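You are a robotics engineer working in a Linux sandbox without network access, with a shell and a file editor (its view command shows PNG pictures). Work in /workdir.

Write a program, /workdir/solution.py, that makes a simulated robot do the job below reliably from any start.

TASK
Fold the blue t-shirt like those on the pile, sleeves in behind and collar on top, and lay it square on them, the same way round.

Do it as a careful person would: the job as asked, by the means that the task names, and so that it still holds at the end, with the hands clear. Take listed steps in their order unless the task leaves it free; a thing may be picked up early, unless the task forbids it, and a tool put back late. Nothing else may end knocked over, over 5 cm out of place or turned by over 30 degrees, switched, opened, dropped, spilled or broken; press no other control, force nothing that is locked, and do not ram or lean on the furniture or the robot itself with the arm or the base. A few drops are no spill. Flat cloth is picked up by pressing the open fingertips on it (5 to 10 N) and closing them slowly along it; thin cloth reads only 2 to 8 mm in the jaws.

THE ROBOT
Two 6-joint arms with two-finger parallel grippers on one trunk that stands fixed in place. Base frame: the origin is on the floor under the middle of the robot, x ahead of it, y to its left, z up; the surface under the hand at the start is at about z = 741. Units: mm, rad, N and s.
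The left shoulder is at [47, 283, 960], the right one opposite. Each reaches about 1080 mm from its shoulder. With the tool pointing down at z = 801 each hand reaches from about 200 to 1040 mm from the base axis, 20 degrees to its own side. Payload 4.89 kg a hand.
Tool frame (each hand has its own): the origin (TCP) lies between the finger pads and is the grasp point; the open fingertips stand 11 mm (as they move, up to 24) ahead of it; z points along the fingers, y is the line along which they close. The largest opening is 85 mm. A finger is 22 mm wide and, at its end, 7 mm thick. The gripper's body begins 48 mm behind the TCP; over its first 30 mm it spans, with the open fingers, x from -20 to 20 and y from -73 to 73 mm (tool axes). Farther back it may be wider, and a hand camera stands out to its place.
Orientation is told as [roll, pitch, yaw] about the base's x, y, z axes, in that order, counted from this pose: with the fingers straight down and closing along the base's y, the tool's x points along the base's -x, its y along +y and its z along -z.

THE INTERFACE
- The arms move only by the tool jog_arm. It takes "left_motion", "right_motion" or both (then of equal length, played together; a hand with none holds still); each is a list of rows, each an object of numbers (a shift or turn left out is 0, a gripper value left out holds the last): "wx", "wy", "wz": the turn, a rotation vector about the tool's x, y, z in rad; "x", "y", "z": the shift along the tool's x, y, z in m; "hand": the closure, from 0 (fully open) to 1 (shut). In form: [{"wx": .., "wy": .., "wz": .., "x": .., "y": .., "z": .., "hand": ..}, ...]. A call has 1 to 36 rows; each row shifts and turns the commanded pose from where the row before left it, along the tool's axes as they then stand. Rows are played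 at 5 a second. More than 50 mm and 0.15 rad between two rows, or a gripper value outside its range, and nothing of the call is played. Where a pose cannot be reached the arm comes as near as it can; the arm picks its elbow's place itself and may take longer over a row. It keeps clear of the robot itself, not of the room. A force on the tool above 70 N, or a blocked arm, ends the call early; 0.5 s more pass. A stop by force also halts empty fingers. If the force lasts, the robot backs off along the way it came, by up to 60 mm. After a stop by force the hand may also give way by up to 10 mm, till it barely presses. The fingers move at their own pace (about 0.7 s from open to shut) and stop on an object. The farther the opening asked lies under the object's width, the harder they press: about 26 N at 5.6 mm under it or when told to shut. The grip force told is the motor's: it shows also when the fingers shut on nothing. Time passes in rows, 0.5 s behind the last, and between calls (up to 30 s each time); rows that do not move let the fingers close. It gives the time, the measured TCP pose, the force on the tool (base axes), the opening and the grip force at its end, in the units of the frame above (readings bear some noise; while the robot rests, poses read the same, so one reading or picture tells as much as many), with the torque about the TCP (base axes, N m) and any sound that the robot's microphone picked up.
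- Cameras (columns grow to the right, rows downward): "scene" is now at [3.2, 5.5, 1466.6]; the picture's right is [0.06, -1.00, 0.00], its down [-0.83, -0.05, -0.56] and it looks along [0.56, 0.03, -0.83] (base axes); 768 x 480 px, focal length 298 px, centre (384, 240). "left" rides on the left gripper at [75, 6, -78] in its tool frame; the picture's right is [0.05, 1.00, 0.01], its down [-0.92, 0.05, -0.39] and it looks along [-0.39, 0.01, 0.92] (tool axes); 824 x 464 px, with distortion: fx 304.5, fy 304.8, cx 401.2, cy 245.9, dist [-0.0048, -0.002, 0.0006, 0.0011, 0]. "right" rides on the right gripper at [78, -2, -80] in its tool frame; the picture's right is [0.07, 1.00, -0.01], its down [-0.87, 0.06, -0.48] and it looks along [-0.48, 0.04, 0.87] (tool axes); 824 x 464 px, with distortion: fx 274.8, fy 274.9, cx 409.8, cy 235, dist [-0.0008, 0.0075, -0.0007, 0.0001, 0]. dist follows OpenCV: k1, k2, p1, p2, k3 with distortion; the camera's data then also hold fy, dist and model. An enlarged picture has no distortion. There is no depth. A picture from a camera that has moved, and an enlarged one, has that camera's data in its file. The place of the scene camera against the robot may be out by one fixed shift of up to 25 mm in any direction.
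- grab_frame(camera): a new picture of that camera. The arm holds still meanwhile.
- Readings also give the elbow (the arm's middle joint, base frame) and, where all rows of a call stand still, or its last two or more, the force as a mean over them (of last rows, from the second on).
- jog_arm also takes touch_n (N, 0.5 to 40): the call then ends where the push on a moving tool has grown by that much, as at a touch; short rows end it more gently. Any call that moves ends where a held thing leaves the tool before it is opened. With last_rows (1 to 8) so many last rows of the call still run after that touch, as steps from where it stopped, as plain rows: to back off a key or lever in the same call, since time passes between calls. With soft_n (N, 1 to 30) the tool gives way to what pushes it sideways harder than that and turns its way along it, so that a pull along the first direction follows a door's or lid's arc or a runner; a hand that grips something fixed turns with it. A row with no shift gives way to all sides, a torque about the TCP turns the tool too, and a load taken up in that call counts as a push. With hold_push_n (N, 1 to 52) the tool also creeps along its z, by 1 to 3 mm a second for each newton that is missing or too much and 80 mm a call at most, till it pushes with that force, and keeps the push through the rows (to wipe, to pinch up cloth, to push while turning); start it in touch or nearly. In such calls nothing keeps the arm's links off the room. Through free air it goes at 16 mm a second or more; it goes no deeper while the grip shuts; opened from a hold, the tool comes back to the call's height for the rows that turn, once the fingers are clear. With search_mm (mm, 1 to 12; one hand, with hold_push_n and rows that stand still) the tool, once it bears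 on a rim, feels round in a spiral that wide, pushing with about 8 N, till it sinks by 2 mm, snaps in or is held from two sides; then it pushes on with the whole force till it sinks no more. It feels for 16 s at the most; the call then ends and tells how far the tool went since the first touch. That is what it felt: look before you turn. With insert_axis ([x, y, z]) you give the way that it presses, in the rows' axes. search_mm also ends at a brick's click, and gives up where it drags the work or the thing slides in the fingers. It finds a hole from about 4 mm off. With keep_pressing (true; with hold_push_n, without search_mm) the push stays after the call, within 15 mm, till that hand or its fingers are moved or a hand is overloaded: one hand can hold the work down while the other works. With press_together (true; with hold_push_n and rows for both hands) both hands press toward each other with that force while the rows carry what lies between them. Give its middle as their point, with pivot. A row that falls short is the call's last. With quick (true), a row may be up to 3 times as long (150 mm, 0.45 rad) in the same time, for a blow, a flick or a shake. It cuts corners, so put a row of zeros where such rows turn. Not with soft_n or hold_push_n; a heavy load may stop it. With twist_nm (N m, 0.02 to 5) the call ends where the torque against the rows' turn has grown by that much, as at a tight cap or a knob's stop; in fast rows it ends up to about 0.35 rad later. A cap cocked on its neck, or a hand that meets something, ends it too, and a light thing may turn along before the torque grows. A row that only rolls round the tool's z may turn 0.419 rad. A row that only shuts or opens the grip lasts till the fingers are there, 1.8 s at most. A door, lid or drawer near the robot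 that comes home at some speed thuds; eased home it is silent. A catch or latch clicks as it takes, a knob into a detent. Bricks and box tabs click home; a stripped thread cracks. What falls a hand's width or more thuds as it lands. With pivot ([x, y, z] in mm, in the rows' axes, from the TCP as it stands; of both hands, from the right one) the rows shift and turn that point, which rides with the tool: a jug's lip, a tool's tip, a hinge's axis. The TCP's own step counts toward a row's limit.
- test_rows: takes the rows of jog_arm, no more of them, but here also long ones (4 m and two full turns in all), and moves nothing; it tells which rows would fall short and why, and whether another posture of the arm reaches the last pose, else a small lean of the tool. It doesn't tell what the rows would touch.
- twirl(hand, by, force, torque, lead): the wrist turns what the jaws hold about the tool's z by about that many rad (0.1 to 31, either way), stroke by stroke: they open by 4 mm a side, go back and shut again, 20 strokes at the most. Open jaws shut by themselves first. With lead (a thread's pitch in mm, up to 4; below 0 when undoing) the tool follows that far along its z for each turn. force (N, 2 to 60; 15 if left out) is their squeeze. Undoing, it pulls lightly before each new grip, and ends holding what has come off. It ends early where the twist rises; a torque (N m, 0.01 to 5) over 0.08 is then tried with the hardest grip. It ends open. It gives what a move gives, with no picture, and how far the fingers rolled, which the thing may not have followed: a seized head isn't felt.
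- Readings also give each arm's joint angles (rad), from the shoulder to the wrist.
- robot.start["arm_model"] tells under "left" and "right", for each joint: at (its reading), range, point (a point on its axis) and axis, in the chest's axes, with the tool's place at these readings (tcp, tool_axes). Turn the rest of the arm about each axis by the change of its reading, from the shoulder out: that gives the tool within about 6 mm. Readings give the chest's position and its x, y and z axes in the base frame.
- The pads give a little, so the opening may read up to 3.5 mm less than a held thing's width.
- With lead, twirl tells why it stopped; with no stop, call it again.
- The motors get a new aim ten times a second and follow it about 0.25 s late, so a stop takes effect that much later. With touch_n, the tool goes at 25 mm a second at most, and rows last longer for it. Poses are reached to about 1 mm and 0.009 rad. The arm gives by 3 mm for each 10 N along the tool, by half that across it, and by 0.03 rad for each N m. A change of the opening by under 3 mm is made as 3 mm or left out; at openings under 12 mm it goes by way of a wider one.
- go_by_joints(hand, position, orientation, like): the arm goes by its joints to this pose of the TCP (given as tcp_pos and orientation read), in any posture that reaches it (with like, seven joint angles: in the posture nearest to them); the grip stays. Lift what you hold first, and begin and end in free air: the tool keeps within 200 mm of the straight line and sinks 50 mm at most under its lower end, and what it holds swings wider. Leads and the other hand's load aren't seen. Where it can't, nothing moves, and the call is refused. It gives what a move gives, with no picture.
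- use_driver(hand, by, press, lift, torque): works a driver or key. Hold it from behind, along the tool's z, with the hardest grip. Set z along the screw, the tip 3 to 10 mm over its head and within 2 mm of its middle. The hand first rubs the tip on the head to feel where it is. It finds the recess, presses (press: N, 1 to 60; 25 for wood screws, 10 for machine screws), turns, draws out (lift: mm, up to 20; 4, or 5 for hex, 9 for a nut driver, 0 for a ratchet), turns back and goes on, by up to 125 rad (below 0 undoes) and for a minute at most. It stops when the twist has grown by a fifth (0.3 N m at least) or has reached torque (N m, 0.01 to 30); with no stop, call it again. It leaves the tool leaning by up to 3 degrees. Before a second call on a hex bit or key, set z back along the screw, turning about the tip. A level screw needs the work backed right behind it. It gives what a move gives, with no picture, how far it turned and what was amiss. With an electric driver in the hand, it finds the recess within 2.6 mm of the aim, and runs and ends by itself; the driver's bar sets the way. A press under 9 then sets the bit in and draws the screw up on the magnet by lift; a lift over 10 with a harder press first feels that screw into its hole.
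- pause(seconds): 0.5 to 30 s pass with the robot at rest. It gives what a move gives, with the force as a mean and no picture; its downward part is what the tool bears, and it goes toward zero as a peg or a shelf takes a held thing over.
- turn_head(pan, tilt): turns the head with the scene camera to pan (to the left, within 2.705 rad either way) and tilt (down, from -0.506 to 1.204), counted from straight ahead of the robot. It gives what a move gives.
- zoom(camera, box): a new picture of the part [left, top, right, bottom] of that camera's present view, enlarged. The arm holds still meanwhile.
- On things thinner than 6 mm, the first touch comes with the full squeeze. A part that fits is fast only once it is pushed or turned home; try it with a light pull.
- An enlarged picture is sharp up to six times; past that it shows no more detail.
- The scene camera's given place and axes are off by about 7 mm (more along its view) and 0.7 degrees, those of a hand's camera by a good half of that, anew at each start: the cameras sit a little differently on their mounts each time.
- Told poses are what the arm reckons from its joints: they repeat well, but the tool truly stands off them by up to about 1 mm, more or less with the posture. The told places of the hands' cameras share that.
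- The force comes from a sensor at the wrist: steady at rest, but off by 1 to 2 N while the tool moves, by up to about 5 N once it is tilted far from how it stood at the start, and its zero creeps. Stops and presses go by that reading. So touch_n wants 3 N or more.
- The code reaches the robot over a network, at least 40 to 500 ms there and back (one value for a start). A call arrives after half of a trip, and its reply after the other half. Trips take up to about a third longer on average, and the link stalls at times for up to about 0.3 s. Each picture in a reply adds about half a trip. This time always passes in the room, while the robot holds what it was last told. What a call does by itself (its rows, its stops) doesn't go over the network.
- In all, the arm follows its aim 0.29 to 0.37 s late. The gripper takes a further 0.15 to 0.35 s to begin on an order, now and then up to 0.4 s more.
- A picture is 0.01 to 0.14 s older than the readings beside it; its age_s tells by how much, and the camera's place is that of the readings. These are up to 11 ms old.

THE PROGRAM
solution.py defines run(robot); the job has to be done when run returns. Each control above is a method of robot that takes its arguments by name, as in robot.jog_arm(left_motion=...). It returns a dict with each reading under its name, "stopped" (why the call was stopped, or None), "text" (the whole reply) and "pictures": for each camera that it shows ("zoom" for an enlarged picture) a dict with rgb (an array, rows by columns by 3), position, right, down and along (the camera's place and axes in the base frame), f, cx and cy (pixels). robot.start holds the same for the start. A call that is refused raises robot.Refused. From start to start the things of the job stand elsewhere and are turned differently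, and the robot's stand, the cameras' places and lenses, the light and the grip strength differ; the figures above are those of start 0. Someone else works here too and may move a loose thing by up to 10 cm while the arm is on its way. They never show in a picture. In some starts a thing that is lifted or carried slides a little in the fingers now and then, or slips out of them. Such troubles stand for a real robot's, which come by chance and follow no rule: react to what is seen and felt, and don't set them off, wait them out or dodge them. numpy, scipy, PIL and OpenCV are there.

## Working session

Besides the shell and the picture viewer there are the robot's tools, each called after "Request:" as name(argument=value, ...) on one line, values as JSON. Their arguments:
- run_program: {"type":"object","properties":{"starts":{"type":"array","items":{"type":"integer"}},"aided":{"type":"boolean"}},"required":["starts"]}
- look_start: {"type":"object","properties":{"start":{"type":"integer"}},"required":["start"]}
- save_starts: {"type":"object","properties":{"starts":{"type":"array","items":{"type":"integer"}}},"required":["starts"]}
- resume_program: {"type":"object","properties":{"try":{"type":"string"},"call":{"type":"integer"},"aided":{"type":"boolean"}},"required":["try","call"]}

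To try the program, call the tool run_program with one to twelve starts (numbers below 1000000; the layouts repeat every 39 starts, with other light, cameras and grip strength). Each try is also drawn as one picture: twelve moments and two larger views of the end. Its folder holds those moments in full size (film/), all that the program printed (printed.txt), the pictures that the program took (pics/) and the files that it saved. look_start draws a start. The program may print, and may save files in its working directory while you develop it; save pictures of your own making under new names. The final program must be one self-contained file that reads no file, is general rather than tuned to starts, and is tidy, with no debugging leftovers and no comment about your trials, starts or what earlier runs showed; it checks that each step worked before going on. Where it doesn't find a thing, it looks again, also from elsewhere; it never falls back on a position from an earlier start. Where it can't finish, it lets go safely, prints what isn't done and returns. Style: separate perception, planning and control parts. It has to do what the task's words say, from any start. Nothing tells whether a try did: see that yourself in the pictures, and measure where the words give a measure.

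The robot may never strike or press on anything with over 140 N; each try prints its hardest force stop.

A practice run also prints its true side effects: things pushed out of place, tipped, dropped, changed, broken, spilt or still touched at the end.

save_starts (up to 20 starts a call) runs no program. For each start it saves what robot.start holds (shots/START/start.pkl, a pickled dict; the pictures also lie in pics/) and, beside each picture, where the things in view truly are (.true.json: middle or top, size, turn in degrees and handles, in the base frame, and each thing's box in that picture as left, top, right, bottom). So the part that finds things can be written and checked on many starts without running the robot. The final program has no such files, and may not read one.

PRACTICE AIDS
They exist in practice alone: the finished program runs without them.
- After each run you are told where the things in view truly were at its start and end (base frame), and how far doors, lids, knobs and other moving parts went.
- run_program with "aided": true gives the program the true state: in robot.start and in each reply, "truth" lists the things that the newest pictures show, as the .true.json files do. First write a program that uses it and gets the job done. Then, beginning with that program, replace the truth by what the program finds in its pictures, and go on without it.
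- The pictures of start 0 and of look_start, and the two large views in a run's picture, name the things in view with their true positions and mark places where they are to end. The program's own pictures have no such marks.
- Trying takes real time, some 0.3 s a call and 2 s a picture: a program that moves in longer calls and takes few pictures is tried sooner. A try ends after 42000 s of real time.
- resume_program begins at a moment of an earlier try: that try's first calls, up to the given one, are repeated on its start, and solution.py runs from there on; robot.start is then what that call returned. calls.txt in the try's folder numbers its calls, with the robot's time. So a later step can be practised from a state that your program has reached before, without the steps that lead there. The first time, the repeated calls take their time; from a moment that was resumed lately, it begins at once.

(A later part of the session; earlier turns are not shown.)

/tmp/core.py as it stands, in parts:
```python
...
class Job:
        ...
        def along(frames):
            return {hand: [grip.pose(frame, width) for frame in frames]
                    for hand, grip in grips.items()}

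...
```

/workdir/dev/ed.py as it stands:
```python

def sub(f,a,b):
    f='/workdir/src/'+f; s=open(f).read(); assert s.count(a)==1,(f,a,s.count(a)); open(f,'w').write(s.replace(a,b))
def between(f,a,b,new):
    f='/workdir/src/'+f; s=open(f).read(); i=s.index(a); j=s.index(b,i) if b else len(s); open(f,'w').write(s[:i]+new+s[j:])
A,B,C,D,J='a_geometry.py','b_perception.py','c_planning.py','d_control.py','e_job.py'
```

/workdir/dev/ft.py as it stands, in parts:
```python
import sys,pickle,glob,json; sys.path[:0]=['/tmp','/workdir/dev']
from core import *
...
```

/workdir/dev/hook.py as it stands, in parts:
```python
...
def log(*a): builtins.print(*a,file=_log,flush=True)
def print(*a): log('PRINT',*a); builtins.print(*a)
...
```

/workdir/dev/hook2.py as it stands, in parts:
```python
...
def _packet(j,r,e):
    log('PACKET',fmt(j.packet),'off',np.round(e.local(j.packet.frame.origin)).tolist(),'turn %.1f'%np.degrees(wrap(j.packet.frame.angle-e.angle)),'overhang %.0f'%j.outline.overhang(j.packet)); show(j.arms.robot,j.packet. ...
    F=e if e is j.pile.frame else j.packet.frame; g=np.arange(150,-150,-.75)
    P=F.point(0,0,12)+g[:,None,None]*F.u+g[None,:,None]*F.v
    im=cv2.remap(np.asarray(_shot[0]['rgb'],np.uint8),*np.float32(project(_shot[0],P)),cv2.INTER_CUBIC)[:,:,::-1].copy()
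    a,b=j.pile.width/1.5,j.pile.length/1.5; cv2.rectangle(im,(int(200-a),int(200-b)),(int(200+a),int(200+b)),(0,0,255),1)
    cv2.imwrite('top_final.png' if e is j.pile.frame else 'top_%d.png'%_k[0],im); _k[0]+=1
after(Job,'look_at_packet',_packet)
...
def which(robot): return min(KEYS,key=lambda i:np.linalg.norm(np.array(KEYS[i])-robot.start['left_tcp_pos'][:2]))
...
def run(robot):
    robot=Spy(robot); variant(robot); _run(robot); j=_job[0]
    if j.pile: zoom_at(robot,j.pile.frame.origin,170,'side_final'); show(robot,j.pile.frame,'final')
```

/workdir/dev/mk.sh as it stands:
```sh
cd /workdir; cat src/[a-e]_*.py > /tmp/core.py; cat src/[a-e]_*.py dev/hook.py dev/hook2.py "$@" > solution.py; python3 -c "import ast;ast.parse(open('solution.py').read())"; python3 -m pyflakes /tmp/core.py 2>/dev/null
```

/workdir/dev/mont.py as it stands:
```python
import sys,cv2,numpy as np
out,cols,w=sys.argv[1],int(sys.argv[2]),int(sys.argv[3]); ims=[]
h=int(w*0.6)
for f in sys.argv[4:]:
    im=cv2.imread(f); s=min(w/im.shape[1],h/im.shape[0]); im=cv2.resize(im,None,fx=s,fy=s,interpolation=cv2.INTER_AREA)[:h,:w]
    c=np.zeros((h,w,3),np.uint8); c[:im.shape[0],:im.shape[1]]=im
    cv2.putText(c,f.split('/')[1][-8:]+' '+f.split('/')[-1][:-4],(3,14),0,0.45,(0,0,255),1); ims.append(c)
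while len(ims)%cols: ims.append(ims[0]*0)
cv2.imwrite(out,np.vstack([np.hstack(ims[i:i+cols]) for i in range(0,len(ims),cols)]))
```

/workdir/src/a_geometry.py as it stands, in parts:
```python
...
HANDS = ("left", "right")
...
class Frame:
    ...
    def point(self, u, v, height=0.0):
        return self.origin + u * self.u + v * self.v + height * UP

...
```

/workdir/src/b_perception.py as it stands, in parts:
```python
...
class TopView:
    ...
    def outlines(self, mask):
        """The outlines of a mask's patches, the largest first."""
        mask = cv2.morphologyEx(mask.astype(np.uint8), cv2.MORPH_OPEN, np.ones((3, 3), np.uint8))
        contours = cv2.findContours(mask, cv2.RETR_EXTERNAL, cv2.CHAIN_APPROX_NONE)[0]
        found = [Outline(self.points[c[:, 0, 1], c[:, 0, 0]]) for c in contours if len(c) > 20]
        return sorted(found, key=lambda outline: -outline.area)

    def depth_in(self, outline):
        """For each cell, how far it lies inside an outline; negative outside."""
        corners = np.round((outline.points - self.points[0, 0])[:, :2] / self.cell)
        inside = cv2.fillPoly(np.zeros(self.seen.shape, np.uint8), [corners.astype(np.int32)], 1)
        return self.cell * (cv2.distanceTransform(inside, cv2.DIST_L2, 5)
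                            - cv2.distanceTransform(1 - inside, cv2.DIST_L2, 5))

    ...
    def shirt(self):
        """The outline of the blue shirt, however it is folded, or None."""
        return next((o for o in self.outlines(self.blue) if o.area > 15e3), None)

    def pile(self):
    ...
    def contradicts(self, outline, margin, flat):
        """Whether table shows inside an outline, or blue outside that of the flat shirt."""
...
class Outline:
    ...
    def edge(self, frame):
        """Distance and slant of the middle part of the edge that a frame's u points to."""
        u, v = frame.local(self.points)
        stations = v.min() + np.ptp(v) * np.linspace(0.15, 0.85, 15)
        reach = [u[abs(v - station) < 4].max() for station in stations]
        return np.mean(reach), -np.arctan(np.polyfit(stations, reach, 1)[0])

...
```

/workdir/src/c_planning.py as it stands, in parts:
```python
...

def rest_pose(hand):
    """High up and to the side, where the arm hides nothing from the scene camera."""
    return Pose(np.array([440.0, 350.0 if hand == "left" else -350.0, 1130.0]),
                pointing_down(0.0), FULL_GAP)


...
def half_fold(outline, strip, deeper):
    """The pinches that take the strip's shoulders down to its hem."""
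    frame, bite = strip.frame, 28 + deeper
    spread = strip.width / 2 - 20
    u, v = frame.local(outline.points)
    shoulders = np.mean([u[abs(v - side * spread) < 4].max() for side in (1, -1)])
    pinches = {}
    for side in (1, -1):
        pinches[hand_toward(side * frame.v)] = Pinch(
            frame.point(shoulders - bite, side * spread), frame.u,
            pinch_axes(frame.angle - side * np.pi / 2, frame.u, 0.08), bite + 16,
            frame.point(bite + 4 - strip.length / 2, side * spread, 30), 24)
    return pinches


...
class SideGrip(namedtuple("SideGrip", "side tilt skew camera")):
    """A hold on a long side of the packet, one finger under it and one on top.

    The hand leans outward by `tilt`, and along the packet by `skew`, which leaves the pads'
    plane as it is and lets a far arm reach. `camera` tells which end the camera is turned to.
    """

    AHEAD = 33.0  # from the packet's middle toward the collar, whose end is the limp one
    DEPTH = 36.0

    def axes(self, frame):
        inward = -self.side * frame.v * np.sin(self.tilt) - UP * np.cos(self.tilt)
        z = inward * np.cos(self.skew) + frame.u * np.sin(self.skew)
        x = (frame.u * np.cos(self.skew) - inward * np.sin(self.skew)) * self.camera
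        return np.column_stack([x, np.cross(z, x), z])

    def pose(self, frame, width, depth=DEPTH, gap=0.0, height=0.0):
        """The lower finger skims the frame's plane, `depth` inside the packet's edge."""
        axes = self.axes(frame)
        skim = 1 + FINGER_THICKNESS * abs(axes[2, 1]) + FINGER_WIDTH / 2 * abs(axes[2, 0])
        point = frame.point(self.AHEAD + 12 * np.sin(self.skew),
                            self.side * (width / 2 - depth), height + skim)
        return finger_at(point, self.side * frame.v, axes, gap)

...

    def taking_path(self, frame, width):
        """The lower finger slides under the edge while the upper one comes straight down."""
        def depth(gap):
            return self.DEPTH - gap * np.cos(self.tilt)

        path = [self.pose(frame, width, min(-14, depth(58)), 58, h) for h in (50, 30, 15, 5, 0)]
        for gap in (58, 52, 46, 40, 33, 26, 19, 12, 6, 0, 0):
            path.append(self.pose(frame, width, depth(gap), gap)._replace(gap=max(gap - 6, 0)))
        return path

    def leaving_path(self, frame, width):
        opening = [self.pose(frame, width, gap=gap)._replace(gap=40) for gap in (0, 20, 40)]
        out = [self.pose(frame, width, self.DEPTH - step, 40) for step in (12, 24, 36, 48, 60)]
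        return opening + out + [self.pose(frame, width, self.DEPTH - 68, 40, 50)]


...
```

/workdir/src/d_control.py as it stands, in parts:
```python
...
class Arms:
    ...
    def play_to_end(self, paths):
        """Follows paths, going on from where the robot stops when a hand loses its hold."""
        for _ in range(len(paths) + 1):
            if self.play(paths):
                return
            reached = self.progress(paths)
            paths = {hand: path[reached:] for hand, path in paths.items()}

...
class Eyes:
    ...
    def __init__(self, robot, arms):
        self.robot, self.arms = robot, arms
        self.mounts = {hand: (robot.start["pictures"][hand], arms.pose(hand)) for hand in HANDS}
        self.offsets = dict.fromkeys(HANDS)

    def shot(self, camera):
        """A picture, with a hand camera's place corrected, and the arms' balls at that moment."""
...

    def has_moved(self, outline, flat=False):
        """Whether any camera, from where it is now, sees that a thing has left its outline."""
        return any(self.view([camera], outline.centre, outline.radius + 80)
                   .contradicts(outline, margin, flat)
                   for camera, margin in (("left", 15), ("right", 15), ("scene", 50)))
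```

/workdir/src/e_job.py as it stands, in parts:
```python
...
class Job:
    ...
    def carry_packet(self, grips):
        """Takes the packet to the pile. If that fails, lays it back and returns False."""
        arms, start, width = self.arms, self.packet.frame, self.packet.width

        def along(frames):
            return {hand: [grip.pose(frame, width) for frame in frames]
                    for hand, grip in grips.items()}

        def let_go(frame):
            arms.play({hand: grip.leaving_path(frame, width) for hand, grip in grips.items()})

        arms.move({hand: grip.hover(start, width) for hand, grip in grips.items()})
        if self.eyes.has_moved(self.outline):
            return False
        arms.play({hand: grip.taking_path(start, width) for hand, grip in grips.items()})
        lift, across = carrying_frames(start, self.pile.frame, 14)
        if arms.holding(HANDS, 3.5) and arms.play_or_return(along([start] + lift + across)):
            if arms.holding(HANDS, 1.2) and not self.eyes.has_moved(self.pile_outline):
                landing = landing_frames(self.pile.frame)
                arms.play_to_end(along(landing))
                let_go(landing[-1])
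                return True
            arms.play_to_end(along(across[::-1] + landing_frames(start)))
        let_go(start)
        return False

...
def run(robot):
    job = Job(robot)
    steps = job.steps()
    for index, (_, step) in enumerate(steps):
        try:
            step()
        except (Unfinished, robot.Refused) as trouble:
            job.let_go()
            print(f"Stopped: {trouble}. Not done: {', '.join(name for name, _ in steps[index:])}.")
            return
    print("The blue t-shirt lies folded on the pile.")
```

View /tmp/m.png

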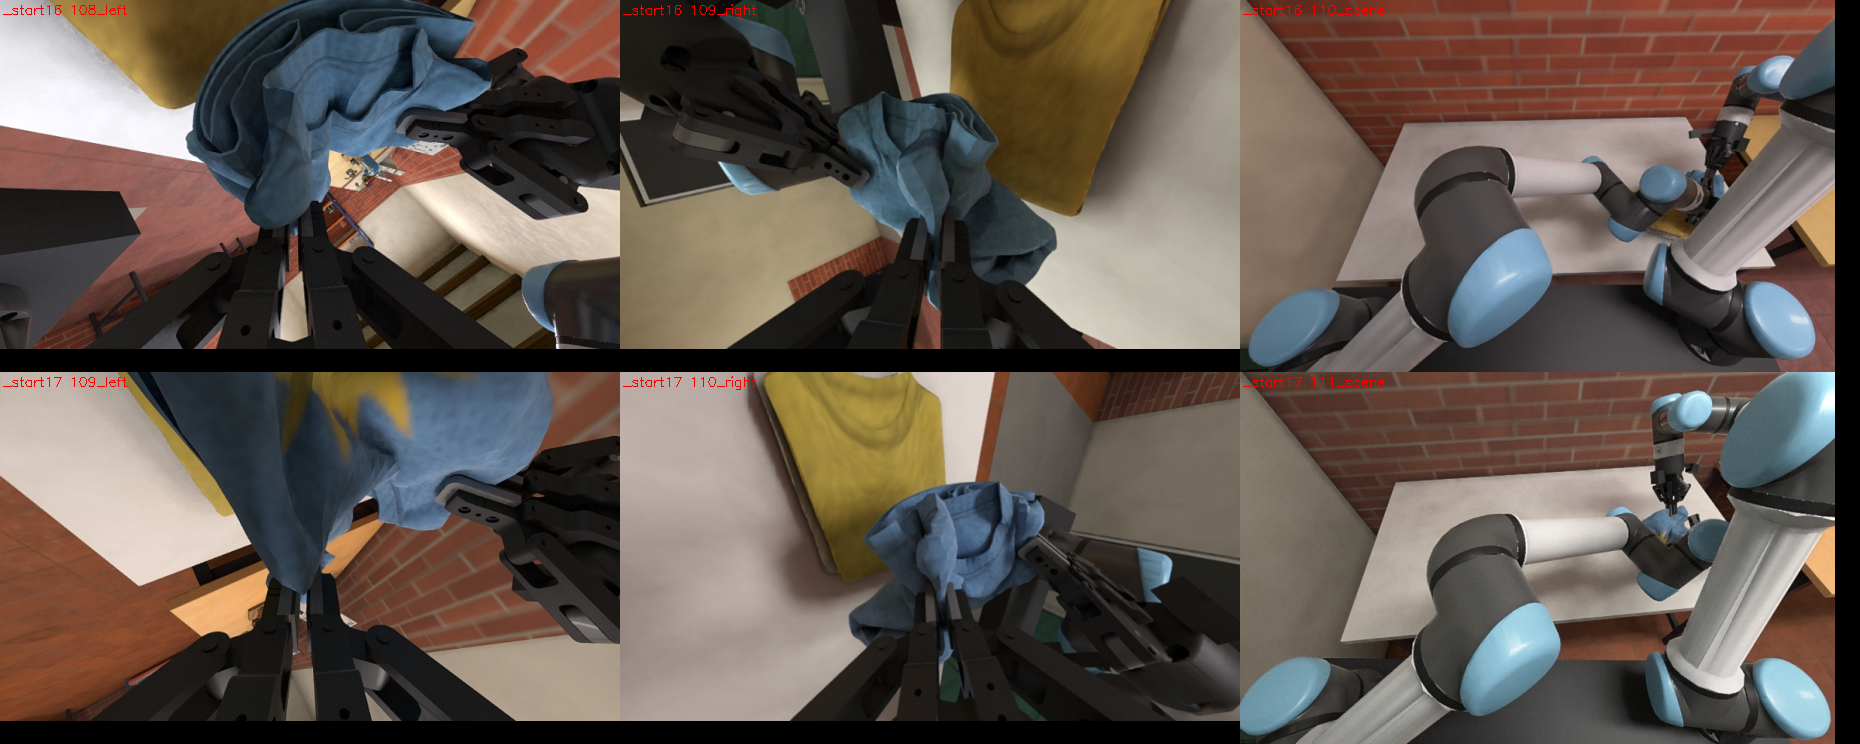

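```bash
cd /workdir; for s in 5 0 18; do ls runs/013_start$s/pics | grep png | tail -7| tr '\n' ' '; echo; grep TRUTH runs/013_start$s/log.txt | tail -3; done; python3 dev/mont.py /tmp/m.png 4 480 $(for s in 5 0 18; do ls runs/013_start$s/pics/*zoom.png | tail -2 | head -1;  ls runs/013_start$s/pics/*right.png | tail -2; ls runs/013_start$s/pics/*zoom.png | tail -1; done)
```

```text
003_scene.png 006_scene.png 008_right.png 011_right.png 013_right.png 015_right.png 018_right.png 
ls: cannot access 'runs/013_start5/pics': No such file or directory
grep: runs/013_start5/log.txt: No such file or directory
ls: cannot access 'runs/013_start18/pics': No such file or directory
grep: runs/013_start18/log.txt: No such file or directory
ls: cannot access 'runs/013_start5/pics/*zoom.png': No such file or directory
ls: cannot access 'runs/013_start5/pics/*right.png': No such file or directory
ls: cannot access 'runs/013_start5/pics/*zoom.png': No such file or directory
ls: cannot access 'runs/013_start0/pics/*zoom.png': No such file or directory
ls: cannot access 'runs/013_start0/pics/*zoom.png': No such file or directory
ls: cannot access 'runs/013_start18/pics/*zoom.png': No such file or directory
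ls: cannot access 'runs/013_start18/pics/*right.png': No such file or directory
ls: cannot access 'runs/013_start18/pics/*zoom.png': No such file or directory
```

View /tmp/m.png

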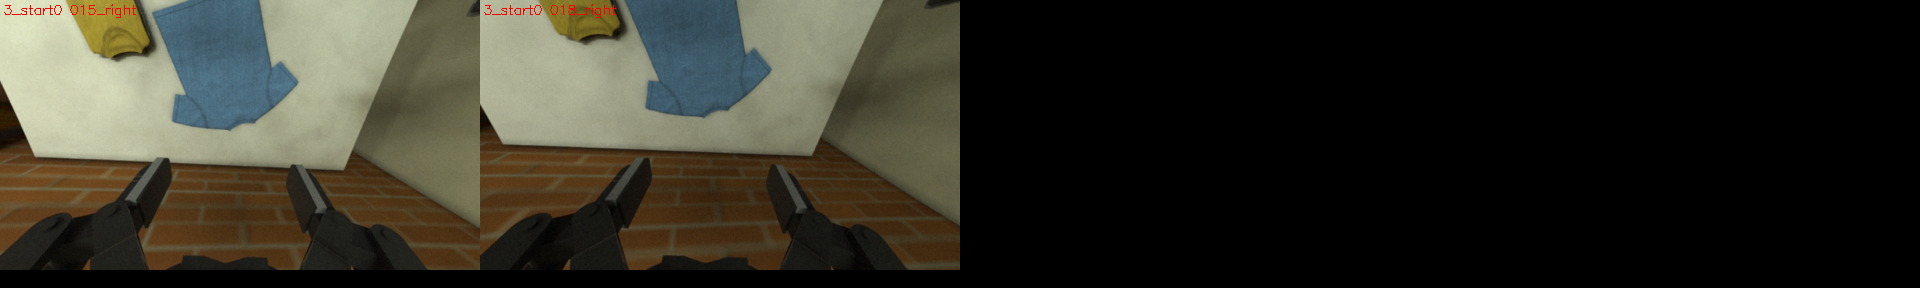

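```bash
cd /workdir; for s in 5 0 18; do grep TRUTH runs/012_start$s/log.txt | tail -3; done; python3 dev/mont.py /tmp/m.png 4 480 $(for s in 5 0 18; do ls runs/012_start$s/pics/*right.png | tail -3; ls runs/012_start$s/pics/*zoom.png | tail -1; done)
```

```text
TRUTH own [[81.0, 13.0, 9.0], [82.0, -19.0, 13.0], [30.0, 52.0, 19.0], [28.0, -61.0, 9.0]] neck [104.0, -2.0, 1.0] corners [[-107.0, -87.0, 11.0], [105.0, -80.0, 19.0], [104.0, 80.0, 22.0], [-102.0, 87.0, 12.0]] top 28.0
TRUTH own [[62.0, 19.0, 113.0], [61.0, -24.0, 125.0], [8.0, 48.0, 146.0], [8.0, -60.0, 154.0]] neck [79.0, -8.0, 123.0] corners [[-64.0, -97.0, 67.0], [77.0, -90.0, 147.0], [74.0, 80.0, 138.0], [-50.0, 77.0, 56.0]] top 174.0
TRUTH own [[185.0, 16.0, 9.0], [182.0, -23.0, 12.0], [132.0, 47.0, 19.0], [132.0, -68.0, 20.0]] neck [206.0, -7.0, 3.0] corners [[4.0, -97.0, 6.0], [208.0, -90.0, 8.0], [198.0, 80.0, 7.0], [7.0, 77.0, 2.0]] top 36.0
TRUTH own [[90.0, 5.0, 10.0], [90.0, -24.0, 11.0], [18.0, 60.0, 13.0], [21.0, -55.0, 9.0]] neck [107.0, 0.0, 6.0] corners [[-100.0, 82.0, 12.0], [-98.0, -82.0, 30.0], [103.0, -83.0, 26.0], [95.0, 83.0, 22.0]] top 38.0
TRUTH own [[73.0, 20.0, 121.0], [70.0, -26.0, 126.0], [-4.0, 57.0, 156.0], [1.0, -51.0, 149.0]] neck [83.0, 4.0, 132.0] corners [[-47.0, 79.0, 65.0], [-58.0, -86.0, 64.0], [85.0, -77.0, 165.0], [97.0, 54.0, 148.0]] top 175.0
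TRUTH own [[196.0, 11.0, 9.0], [194.0, -26.0, 9.0], [123.0, 60.0, 27.0], [126.0, -56.0, 20.0]] neck [210.0, 3.0, 4.0] corners [[9.0, 79.0, 5.0], [10.0, -88.0, 26.0], [211.0, -79.0, 23.0], [193.0, 85.0, 11.0]] top 42.0
TRUTH own [[89.0, 14.0, 15.0], [97.0, -18.0, 17.0], [21.0, 65.0, 18.0], [38.0, -61.0, 11.0]] neck [107.0, -7.0, 14.0] corners [[-105.0, 83.0, 11.0], [-96.0, -83.0, 19.0], [99.0, -83.0, 26.0], [101.0, 83.0, 20.0]] top 39.0
TRUTH own [[74.0, 18.0, 129.0], [82.0, -20.0, 138.0], [5.0, 62.0, 145.0], [16.0, -59.0, 149.0]] neck [85.0, -5.0, 139.0] corners [[-33.0, 86.0, 39.0], [-31.0, -81.0, 42.0], [80.0, -79.0, 167.0], [81.0, 77.0, 159.0]] top 173.0
TRUTH own [[193.0, 9.0, 16.0], [203.0, -13.0, 13.0], [130.0, 63.0, 36.0], [142.0, -62.0, 25.0]] neck [213.0, -6.0, 10.0] corners [[30.0, 86.0, 9.0], [45.0, -83.0, 19.0], [208.0, -85.0, 18.0], [211.0, 80.0, 28.0]] top 52.0
```

View /tmp/m.png

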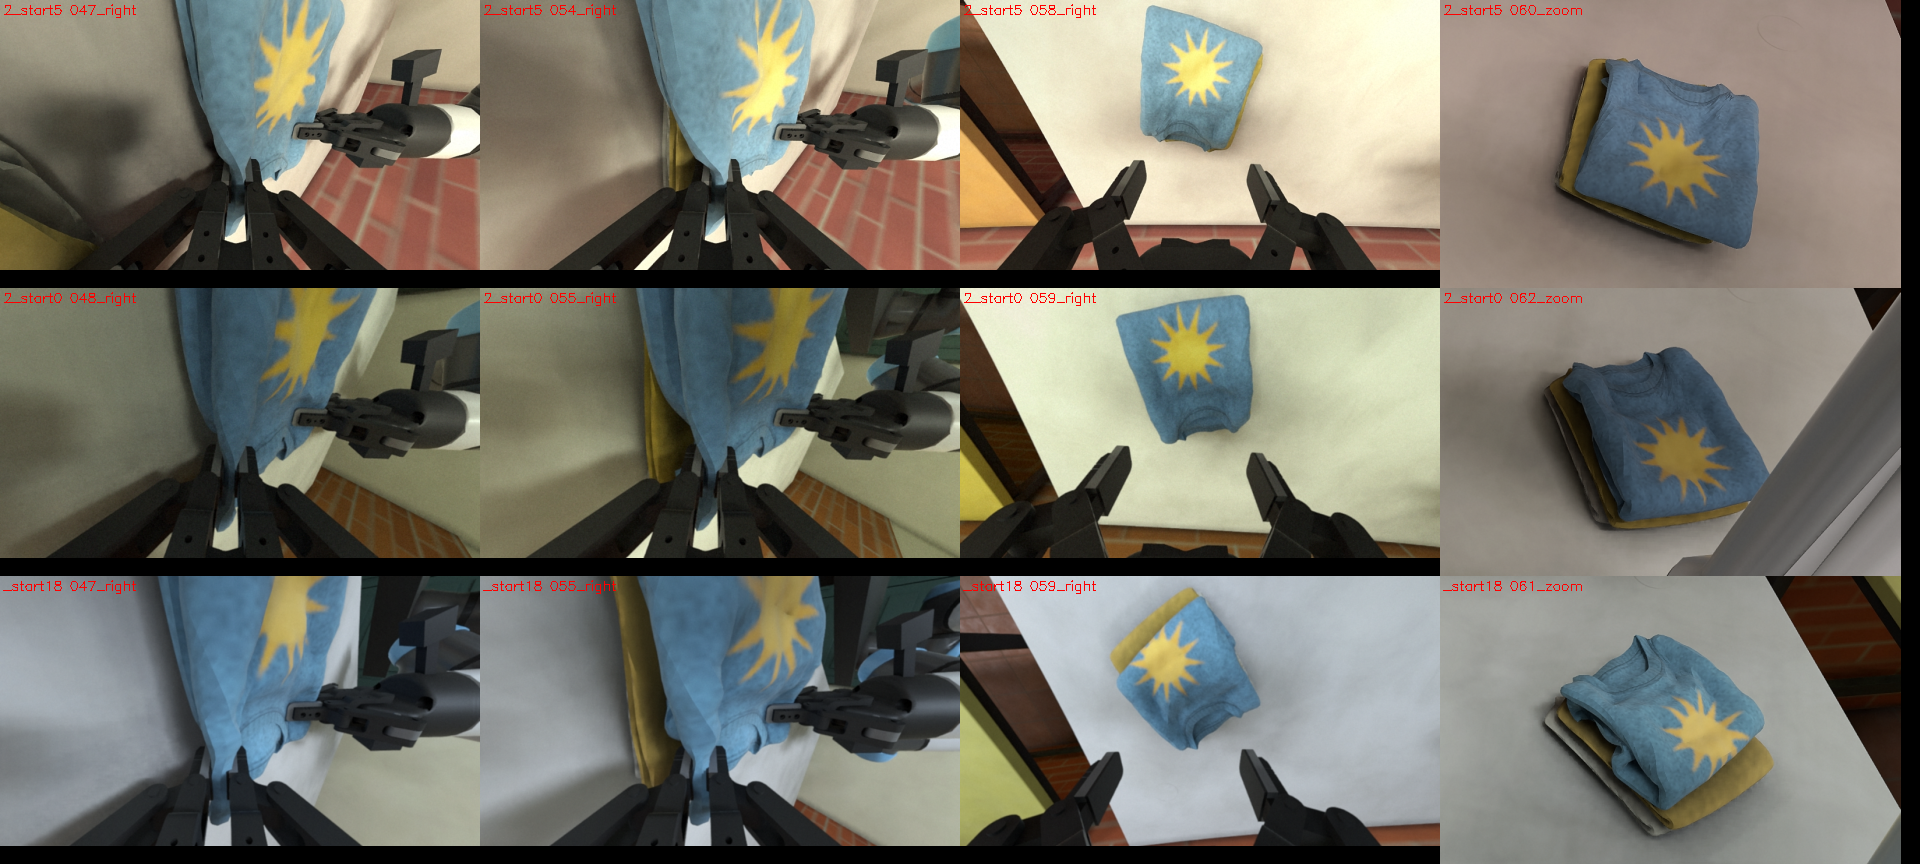

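```bash
cd /workdir; python3 - <<'E'
import sys; sys.path.insert(0,'/workdir/dev')
from ed import *
sub(B,'''        return next((o for o in self.outlines(self.blue) if o.area > 15e3), None)
''','''        outline = next((o for o in self.outlines(self.blue) if o.area > 15e3), None)
        return outline and self.bridged(outline)

    def bridged(self, outline):
        """An outline without the narrow inlets that a print makes where it meets an edge."""
        disc = cv2.getStructuringElement(cv2.MORPH_ELLIPSE, (2 * int(32 / self.cell) + 1,) * 2)
        inside = np.uint8(self.depth_in(outline) > 0)
        return self.outlines(cv2.morphologyEx(inside, cv2.MORPH_CLOSE, disc))[0]
''')
between(D,'''    def has_moved(''',None,'''    def has_moved(self, outline, flat=False):
        """Whether any camera, from where it is now, sees that a thing has left its outline.

        A thing that was doubted, and then found in the same place, is not doubted again.
        """
        if any(np.linalg.norm(outline.centre - centre) < 6 for centre in self.doubted):
            return False
        for camera, margin in (("left", 15), ("right", 15), ("scene", 50)):
            view = self.view([camera], outline.centre, outline.radius + 80)
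            if view.contradicts(outline, margin, flat and camera in HANDS):
                self.doubted.append(outline.centre)
                return True
        return False


''')
sub(D,'''        self.offsets = dict.fromkeys(HANDS)
''','''        self.offsets = dict.fromkeys(HANDS)
        self.doubted = []
''')
sub(C,"frame, bite = strip.frame, 28 + deeper","frame, bite = strip.frame, 36 + deeper")
sub(C,"spread = strip.width / 2 - 20","spread = strip.width / 2 - 18")
sub(C,"bite + 16,","bite + 10,")
sub(C,"frame.point(bite + 4 - strip.length / 2,","frame.point(bite - PAST_HEM - strip.length / 2,")
sub(C,'''def rest_pose(hand):''','''PAST_HEM = 6.0
SPREAD = 0.0


def rest_pose(hand):''')
sub(C,"AHEAD = 33.0","AHEAD = 30.0")
sub(C,"    DEPTH = 36.0\n","    DEPTH = 34.0\n    SCOOP = 22.0\n")
between(C,"    def taking_path(","    def leaving_path(",'''    def taking_path(self, frame, width):
        """The lower finger slides under the edge; the upper one draws the top taut as it shuts."""
        def depth(gap):
            return np.interp(gap, [0, 30], [self.DEPTH, self.SCOOP])

        path = [self.pose(frame, width, -15, 58, height) for height in (50, 30, 15, 5, 0)]
        path += [self.pose(frame, width, step, 58) for step in np.linspace(-3, self.SCOOP, 3)]
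        for gap in (56, 48, 40, 32, 24, 16, 8, 0, 0):
            path.append(self.pose(frame, width, depth(gap), gap)._replace(gap=max(gap - 8, 0)))
        return path

''')
sub(J,'''                arms.play_to_end(along(landing))
''','''                arms.play_to_end(along(landing[:-2]))
                width += 2 * SPREAD
                arms.play_to_end(along(landing[-2:]))
''')
E
cat > dev/hook3.py <<'E'
def setp(**k):
    log('VAR',k)
    for n,v in k.items():
        if hasattr(SideGrip,n): setattr(SideGrip,n,v)
        else: assert n in globals(),n; globals()[n]=v
    d=list(SideGrip.pose.__defaults__); d[0]=SideGrip.DEPTH; SideGrip.pose.__defaults__=tuple(d)
E
sed -i 's#dev/hook2.py "#dev/hook2.py dev/hook3.py "#' dev/mk.sh
cat > dev/v1.py <<'E'
def variant(robot):
    setp(**{16:{},17:{},12:{},5:{},1:dict(SPREAD=5),10:dict(SPREAD=5),2:dict(SPREAD=5),7:dict(SPREAD=5),14:dict(AHEAD=20),6:dict(AHEAD=20),0:dict(AHEAD=20),3:dict(AHEAD=20,SPREAD=5)}[which(robot)])
E
bash dev/mk.sh dev/v1.py
cat > dev/res.py <<'E'
import sys,glob,re,cv2,numpy as np,os
run=sys.argv[1]; ds=sorted(glob.glob('/workdir/runs/%s_start*'%run),key=lambda d:int(d.split('start')[1])); tiles=[]
for d in ds:
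    L=open(d+'/log.txt').read().splitlines(); s=d.split('start')[1]
    g=lambda k:[l for l in L if l.startswith(k)]
    gaps=[]
    for i,l in enumerate(L):
        if (' press<fold' in l) and i+1<len(L): gaps.append('/'.join(re.findall(r'gap ([\d.]+)',L[i+1])))
        if 'play<play<carry_packet' in l: gaps.append('C'+'/'.join(re.findall(r'gap ([\d.]+)',l)))
    pk=[re.sub(r'.*(L\d+ W\d+)\) off (.*) turn (.*) overhang (.*)',r'\1 \2 a\3 o\4',l).replace('.0,',',').replace('.0]',']').replace(', ',',') for l in g('PACKET')]
    tops=[l.split()[-1] for l in g('TRUTH packet')]
    pl=g('PLAN'); pl=re.sub(r'\.0\b','',pl[-1][5:pl[-1].index(']]')+2]).replace(' ','') if pl else ''
    ev=[l[:60] for l in L if l.startswith(('MOVED','NOTE')) or (l.startswith('J') and not l.endswith('None')) or (l.startswith('SHORT') and float(l.split()[2])>8)]
    print(s,*[v[4:] for v in g('VAR')],' '.join(gaps),pl,'|',' | '.join(pk[:1]+pk[1:][-1:]),'n%d'%len(pk),'top',','.join(tops),*g('EDGE'),*ev,*[p[6:70] for p in g('PRINT') if 'lies folded' not in p])
    t=[]
    for n in ('top_0','top_final','side_final'):
        im=cv2.imread(d+'/'+n+'.png') if os.path.exists(d+'/'+n+'.png') else np.zeros((400,400,3),np.uint8)
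        if n=='side_final': h,w=im.shape[:2]; m=int(min(h,w)*.42); im=im[h//2-m:h//2+m,w//2-m:w//2+m]; t.append(cv2.resize(im,(250,250),interpolation=cv2.INTER_AREA))
        else: t.append(cv2.resize(im[25:375,55:345],(207,250),interpolation=cv2.INTER_AREA))
    t=np.hstack(t); t=np.uint8(np.clip(t*(200/max(np.percentile(t,90),1)),0,255)); cv2.putText(t,s,(3,18),0,.6,(0,0,255),2); tiles.append(t)
while len(tiles)%3: tiles.append(tiles[0]*0)
cv2.imwrite('/tmp/m.png',np.vstack([np.hstack(tiles[i:i+3]) for i in range(0,len(tiles),3)]))
E
```

```text
(no output)
```

Request:
run_program(starts=[16,17,12,5,1,10,2,7,14,6,0,3], aided=true)

```text
start 16: the program ran to its end; ended at 147 s after 88 calls; force stops 0; side effects: none; picture: runs/015_start16/film.png
truly, at the start (base frame, mm): blue t-shirt middle [551.0, -19.0, 732.0], its own corners (two of the hem, then the upper outer ends) [[317.0, -183.0, 732.0], [321.0, 150.0, 732.0], [668.0, 232.0, 733.0], [662.0, -272.0, 733.0]], the middle of its top edge [753.0, -21.0, 732.0], 100% lying open; folded t-shirt middle [416.0, -444.0, 760.0]; folded t-shirt middle [413.0, -437.0, 740.0]
truly, at the end (base frame, mm): blue t-shirt middle [424.0, -463.0, 783.0], its own corners (two of the hem, then the upper outer ends) [[497.0, -448.0, 769.0], [466.0, -386.0, 780.0], [378.0, -411.0, 780.0], [466.0, -439.0, 786.0]], the middle of its top edge [446.0, -381.0, 772.0], 23% lying open; folded t-shirt middle [417.0, -443.0, 758.0]; folded t-shirt middle [413.0, -436.0, 739.0]
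The blue t-shirt lies folded on the pile.

start 17: the program ran to its end; ended at 186 s after 100 calls; force stops 0; side effects: none; picture: runs/015_start17/film.png
truly, at the start (base frame, mm): blue t-shirt middle [633.0, -53.0, 750.0], its own corners (two of the hem, then the upper outer ends) [[439.0, -263.0, 749.0], [372.0, 63.0, 749.0], [694.0, 217.0, 750.0], [796.0, -277.0, 750.0]], the middle of its top edge [831.0, -12.0, 749.0], 100% lying open; folded t-shirt middle [533.0, -489.0, 777.0]; folded t-shirt middle [541.0, -493.0, 757.0]
truly, at the end (base frame, mm): blue t-shirt middle [516.0, -469.0, 801.0], its own corners (two of the hem, then the upper outer ends) [[437.0, -404.0, 749.0], [542.0, -559.0, 796.0], [593.0, -480.0, 798.0], [485.0, -532.0, 814.0]], the middle of its top edge [570.0, -571.0, 789.0], 26% lying open; folded t-shirt middle [533.0, -490.0, 776.0]; folded t-shirt middle [541.0, -493.0, 757.0]
The blue t-shirt lies folded on the pile.

start 12: the program ran to its end; ended at 187 s after 81 calls; force stops 0; side effects: none; picture: runs/015_start12/film.png
truly, at the start (base frame, mm): blue t-shirt middle [644.0, 50.0, 733.0], its own corners (two of the hem, then the upper outer ends) [[541.0, -216.0, 733.0], [359.0, 62.0, 733.0], [602.0, 324.0, 734.0], [878.0, -99.0, 734.0]], the middle of its top edge [813.0, 161.0, 733.0], 100% lying open; folded t-shirt middle [530.0, -430.0, 761.0]; folded t-shirt middle [538.0, -433.0, 741.0]
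truly, at the end (base frame, mm): blue t-shirt middle [521.0, -421.0, 784.0], its own corners (two of the hem, then the upper outer ends) [[577.0, -492.0, 781.0], [535.0, -500.0, 780.0], [586.0, -429.0, 784.0], [477.0, -467.0, 788.0]], the middle of its top edge [575.0, -521.0, 773.0], 27% lying open; folded t-shirt middle [530.0, -430.0, 760.0]; folded t-shirt middle [538.0, -433.0, 741.0]
Stopped: an arm does not get to where it is needed. Not done: making sure that it lies square.

start 5: the program ran to its end; ended at 145 s after 90 calls; force stops 0; side effects: none; picture: runs/015_start5/film.png
truly, at the start (base frame, mm): blue t-shirt middle [605.0, 47.0, 743.0], its own corners (two of the hem, then the upper outer ends) [[385.0, -136.0, 743.0], [362.0, 196.0, 743.0], [701.0, 307.0, 744.0], [737.0, -197.0, 744.0]], the middle of its top edge [807.0, 61.0, 742.0], 100% lying open; folded t-shirt middle [514.0, -296.0, 771.0]; folded t-shirt middle [521.0, -291.0, 751.0]
truly, at the end (base frame, mm): blue t-shirt middle [508.0, -299.0, 796.0], its own corners (two of the hem, then the upper outer ends) [[593.0, -297.0, 790.0], [585.0, -336.0, 791.0], [541.0, -239.0, 807.0], [525.0, -366.0, 805.0]], the middle of its top edge [607.0, -319.0, 783.0], 23% lying open; folded t-shirt middle [514.0, -296.0, 770.0]; folded t-shirt middle [521.0, -291.0, 751.0]
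The blue t-shirt lies folded on the pile.

start 1: the program ran to its end; ended at 148 s after 87 calls; force stops 0; side effects: none; picture: runs/015_start1/film.png
truly, at the start (base frame, mm): blue t-shirt middle [513.0, -63.0, 752.0], its own corners (two of the hem, then the upper outer ends) [[298.0, -252.0, 751.0], [266.0, 80.0, 752.0], [603.0, 199.0, 752.0], [651.0, -303.0, 752.0]], the middle of its top edge [715.0, -44.0, 751.0], 100% lying open; folded t-shirt middle [501.0, -539.0, 779.0]; folded t-shirt middle [509.0, -537.0, 759.0]
truly, at the end (base frame, mm): blue t-shirt middle [494.0, -536.0, 805.0], its own corners (two of the hem, then the upper outer ends) [[584.0, -569.0, 796.0], [562.0, -602.0, 799.0], [549.0, -497.0, 817.0], [477.0, -605.0, 815.0]], the middle of its top edge [590.0, -585.0, 791.0], 25% lying open; folded t-shirt middle [501.0, -539.0, 778.0]; folded t-shirt middle [509.0, -537.0, 759.0]
The blue t-shirt lies folded on the pile.

start 10: the program ran to its end; ended at 158 s after 90 calls; force stops 0; side effects: none; picture: runs/015_start10/film.png
truly, at the start (base frame, mm): blue t-shirt middle [675.0, -115.0, 740.0], its own corners (two of the hem, then the upper outer ends) [[478.0, -322.0, 740.0], [417.0, 5.0, 740.0], [741.0, 154.0, 741.0], [835.0, -342.0, 741.0]], the middle of its top edge [874.0, -78.0, 740.0], 100% lying open; folded t-shirt middle [548.0, -540.0, 768.0]; folded t-shirt middle [553.0, -533.0, 748.0]
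truly, at the end (base frame, mm): blue t-shirt middle [541.0, -537.0, 794.0], its own corners (two of the hem, then the upper outer ends) [[615.0, -511.0, 790.0], [625.0, -544.0, 788.0], [559.0, -462.0, 808.0], [591.0, -593.0, 801.0]], the middle of its top edge [648.0, -519.0, 780.0], 25% lying open; folded t-shirt middle [548.0, -540.0, 767.0]; folded t-shirt middle [553.0, -533.0, 748.0]
The blue t-shirt lies folded on the pile.

start 2: the program ran to its end; ended at 161 s after 94 calls; force stops 0; side effects: none; picture: runs/015_start2/film.png
truly, at the start (base frame, mm): blue t-shirt middle [643.0, 46.0, 752.0], its own corners (two of the hem, then the upper outer ends) [[398.0, -100.0, 751.0], [427.0, 231.0, 751.0], [780.0, 287.0, 752.0], [735.0, -215.0, 751.0]], the middle of its top edge [845.0, 28.0, 751.0], 100% lying open; folded t-shirt middle [556.0, -375.0, 779.0]; folded t-shirt middle [565.0, -376.0, 759.0]
truly, at the end (base frame, mm): blue t-shirt middle [554.0, -364.0, 804.0], its own corners (two of the hem, then the upper outer ends) [[619.0, -424.0, 800.0], [570.0, -442.0, 798.0], [620.0, -358.0, 814.0], [518.0, -418.0, 805.0]], the middle of its top edge [613.0, -450.0, 791.0], 25% lying open; folded t-shirt middle [556.0, -375.0, 778.0]; folded t-shirt middle [565.0, -376.0, 759.0]
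The blue t-shirt lies folded on the pile.

start 7: the program ran to its end; ended at 185 s after 92 calls; force stops 0; side effects: none; picture: runs/015_start7/film.png
truly, at the start (base frame, mm): blue t-shirt middle [608.0, 49.0, 740.0], its own corners (two of the hem, then the upper outer ends) [[392.0, -138.0, 739.0], [362.0, 194.0, 740.0], [699.0, 311.0, 740.0], [745.0, -192.0, 740.0]], the middle of its top edge [810.0, 68.0, 739.0], 100% lying open; folded t-shirt middle [521.0, -420.0, 767.0]; folded t-shirt middle [527.0, -414.0, 748.0]
truly, at the end (base frame, mm): blue t-shirt middle [510.0, -413.0, 792.0], its own corners (two of the hem, then the upper outer ends) [[601.0, -397.0, 787.0], [602.0, -440.0, 788.0], [539.0, -342.0, 811.0], [538.0, -469.0, 787.0]], the middle of its top edge [620.0, -415.0, 780.0], 25% lying open; folded t-shirt middle [521.0, -420.0, 767.0]; folded t-shirt middle [527.0, -414.0, 747.0]
The blue t-shirt lies folded on the pile.

start 14: the program ran to its end; ended at 171 s after 88 calls; force stops 0; side effects: none; picture: runs/015_start14/film.png
truly, at the start (base frame, mm): blue t-shirt middle [655.0, -29.0, 743.0], its own corners (two of the hem, then the upper outer ends) [[437.0, -214.0, 742.0], [410.0, 118.0, 743.0], [749.0, 231.0, 743.0], [789.0, -272.0, 743.0]], the middle of its top edge [857.0, -13.0, 742.0], 100% lying open; folded t-shirt middle [530.0, -409.0, 770.0]; folded t-shirt middle [537.0, -412.0, 750.0]
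truly, at the end (base frame, mm): blue t-shirt middle [547.0, -390.0, 792.0], its own corners (two of the hem, then the upper outer ends) [[603.0, -460.0, 789.0], [539.0, -490.0, 788.0], [615.0, -398.0, 809.0], [504.0, -439.0, 787.0]], the middle of its top edge [590.0, -497.0, 783.0], 27% lying open; folded t-shirt middle [530.0, -410.0, 769.0]; folded t-shirt middle [538.0, -413.0, 750.0]
The blue t-shirt lies folded on the pile.

start 6: the program ran to its end; ended at 204 s after 103 calls; force stops 0; side effects: none; picture: runs/015_start6/film.png
truly, at the start (base frame, mm): blue t-shirt middle [655.0, 67.0, 739.0], its own corners (two of the hem, then the upper outer ends) [[408.0, -77.0, 739.0], [440.0, 255.0, 739.0], [793.0, 307.0, 740.0], [745.0, -195.0, 740.0]], the middle of its top edge [857.0, 48.0, 739.0], 100% lying open; folded t-shirt middle [496.0, -348.0, 767.0]; folded t-shirt middle [491.0, -341.0, 747.0]
truly, at the end (base frame, mm): blue t-shirt middle [502.0, -357.0, 790.0], its own corners (two of the hem, then the upper outer ends) [[435.0, -259.0, 788.0], [534.0, -277.0, 782.0], [455.0, -319.0, 794.0], [557.0, -343.0, 794.0]], the middle of its top edge [543.0, -277.0, 778.0], 25% lying open; folded t-shirt middle [496.0, -347.0, 766.0]; folded t-shirt middle [491.0, -340.0, 747.0]
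The blue t-shirt lies folded on the pile.

start 0: the program ran to its end; ended at 151 s after 87 calls; force stops 0; side effects: none; picture: runs/015_start0/film.png
truly, at the start (base frame, mm): blue t-shirt middle [554.0, -31.0, 743.0], its own corners (two of the hem, then the upper outer ends) [[394.0, -268.0, 743.0], [279.0, 45.0, 743.0], [574.0, 245.0, 744.0], [749.0, -229.0, 744.0]], the middle of its top edge [744.0, 39.0, 742.0], 100% lying open; folded t-shirt middle [416.0, -385.0, 771.0]; folded t-shirt middle [420.0, -377.0, 751.0]
truly, at the end (base frame, mm): blue t-shirt middle [404.0, -382.0, 795.0], its own corners (two of the hem, then the upper outer ends) [[487.0, -340.0, 789.0], [499.0, -380.0, 791.0], [410.0, -310.0, 814.0], [454.0, -438.0, 802.0]], the middle of its top edge [507.0, -353.0, 783.0], 24% lying open; folded t-shirt middle [416.0, -385.0, 770.0]; folded t-shirt middle [420.0, -377.0, 751.0]
The blue t-shirt lies folded on the pile.

start 3: the program ran to its end; ended at 141 s after 90 calls; force stops 0; side effects: none; picture: runs/015_start3/film.png
truly, at the start (base frame, mm): blue t-shirt middle [597.0, -29.0, 742.0], its own corners (two of the hem, then the upper outer ends) [[412.0, -241.0, 746.0], [336.0, 82.0, 742.0], [652.0, 240.0, 743.0], [762.0, -250.0, 743.0]], the middle of its top edge [795.0, 15.0, 741.0], 100% lying open; folded t-shirt middle [543.0, -314.0, 769.0]; folded t-shirt middle [548.0, -308.0, 749.0]
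truly, at the end (base frame, mm): blue t-shirt middle [529.0, -306.0, 793.0], its own corners (two of the hem, then the upper outer ends) [[612.0, -284.0, 790.0], [614.0, -339.0, 789.0], [555.0, -235.0, 806.0], [560.0, -369.0, 794.0]], the middle of its top edge [643.0, -301.0, 782.0], 25% lying open; folded t-shirt middle [541.0, -313.0, 768.0]; folded t-shirt middle [549.0, -308.0, 749.0]
The blue t-shirt lies folded on the pile.
```

```bash
cd /workdir; python3 dev/res.py 015
```

```text
0 {'AHEAD': 20} 2.7/3.2 3.2/3.6 7.7/5.3 C8.3/9.2 [[1,0.8,0,1],[-1,0.8,0,-1]] | L216 W170 [9,1] a-1.1 o7 | L209 W172 [-3,5] a0.4 o8 n3 top 34,33,44 EDGE 9
1 {'SPREAD': 5} 2.0/2.4 2.0/3.6 3.2/4.4 C4.4/8.8 [[1,0.8,0.4,-1],[-1,0.8,0,-1]] | L216 W174 [5,2] a-0.6 o6 | L206 W178 [4,-3] a1.3 o5 n3 top 37,35,41 EDGE 8
2 {'SPREAD': 5} 2.7/1.6 2.3/2.0 4.3/3.1 C8.6/8.6 [[1,0.8,0.4,-1],[-1,0.8,-0.1,-1]] | L220 W180 [16,-1] a0.7 o9 | L206 W188 [-1,3] a0.2 o9 n5 top 37,37,36,36,42 EDGE 7 MOVED 60 MOVED 76
3 {'AHEAD': 20, 'SPREAD': 5} 1.4/2.2 1.4/1.4 3.2/3.2 C7.6/7.2 [[1,0.8,0,-1],[-1,0.8,0,-1]] | L223 W181 [14,-4] a-1.7 o8 | L217 W180 [-1,6] a-0.3 o8 n4 top 36,36,36,37 EDGE 9 MOVED 72 SHORT left 10.5 0.02 time: 129.0 left_tcp_pos: [462.3, -243.
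5 {} 1.7/2.0 2.0/2.5 2.8/4.5 C6.7/7.6 [[1,0.8,0,-1],[-1,0.8,0,-1]] | L212 W170 [5,1] a-0.2 o7 | L197 W170 [3,-8] a0.1 o9 n4 top 34,34,34,38 EDGE 12 MOVED 72
6 {'AHEAD': 20} 2.3/2.9 2.3/2.3 7.6/7.9 C7.6/10.8 C7.6/10.8 [[1,0.8,-0.5,-1],[-1,0.5,0,1]] | L208 W180 [13,-7] a3.3 o11 | L195 W188 [-2,-7] a0.8 o11 n6 top 32,31,31,35,35,44 EDGE 13 MOVED 72 MOVED 80 MOVED 88
7 {'SPREAD': 5} 2.4/3.2 1.9/1.9 4.9/2.4 C8.1/6.8 [[1,0.8,0,-1],[-1,0.8,0,-1]] | L216 W176 [23,3] a-1.1 o11 | L209 W174 [-1,6] a-1.5 o12 n4 top 38,39,39,37 EDGE 9 MOVED 74
10 {'SPREAD': 5} 2.0/2.4 2.4/2.4 4.0/3.6 C7.6/8.0 [[1,0.8,0,1],[-1,0.8,0,1]] | L221 W170 [13,-4] a0.8 o11 | L211 W174 [3,3] a1.6 o10 n4 top 36,34,34,43 EDGE 7 MOVED 72 SHORT left 11.5 0.02 time: 142.0 left_tcp_pos: [471.9, -481.
12 {} 1.5/2.1 2.1/2.1 3.3/2.1 C6.9/4.5 [[-1,0.8,0.5,1],[1,0.5,0.1,-1]] | L223 W181 [9,-1] a0.6 o9 | L223 W181 [-0,0] a-0.0 o9 n2 top 34,34 SHORT right 51.3 0.01 time: 87.1 left_tcp_pos: [484.7, -98.8 SHORT left 12.2 0.0 time: 87.1 left_tcp_pos: [484.7, -98.8,  SHORT right 43.0 0.0 time: 89.3 left_tcp_pos: [478.0, -89.2, SHORT left 57.1 0.0 time: 89.3 left_tcp_pos: [478.0, -89.2,  MOVED 61 SHORT right 87.8 0.53 time: 173.0 left_tcp_pos: [426.2, -450 SHORT left 837.8 1.78 time: 173.0 left_tcp_pos: [426.2, -450 SHORT right 87.8 0.53 time: 174.4 left_tcp_pos: [426.2, -450 SHORT left 837.9 1.78 time: 174.4 left_tcp_pos: [426.2, -450 SHORT right 87.8 0.53 time: 175.7 left_tcp_pos: [426.2, -450 SHORT left 837.9 1.78 time: 175.7 left_tcp_pos: [426.2, -450 SHORT left 60.0 0.0 time: 178.0 left_tcp_pos: [426.2, -450.2 SHORT right 39.8 0.0 time: 178.0 left_tcp_pos: [426.2, -450. Stopped: an arm does not get to where it is needed. Not done: ma
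14 {'AHEAD': 20} 2.2/2.2 1.9/1.9 4.4/4.1 C4.1/9.6 [[-1,0.65,0.2,1],[1,0.35,0,-1]] | L219 W181 [9,2] a0.8 o10 | L220 W185 [-1,20] a-0.1 o11 n3 top 35,35,46 EDGE 23
16 {} 1.9/2.3 1.9/1.9 4.9/4.9 C4.2/8.7 [[1,0.65,-0.7,1],[-1,0.65,-0.1,1]] | L216 W181 [10,-7] a1.7 o10 | L212 W168 [-6,-7] a3.6 o11 n3 top 39,38,50 EDGE 21
17 {} 2.0/2.0 2.9/2.3 3.6/4.9 C8.8/5.9 C7.9/4.3 [[-1,0.5,0.7,-1],[1,0.65,0,1]] | L213 W171 [4,0] a0.7 o10 | L227 W168 [-14,-6] a1.5 o11 n4 top 36,36,48,52 EDGE 24 MOVED 77
```

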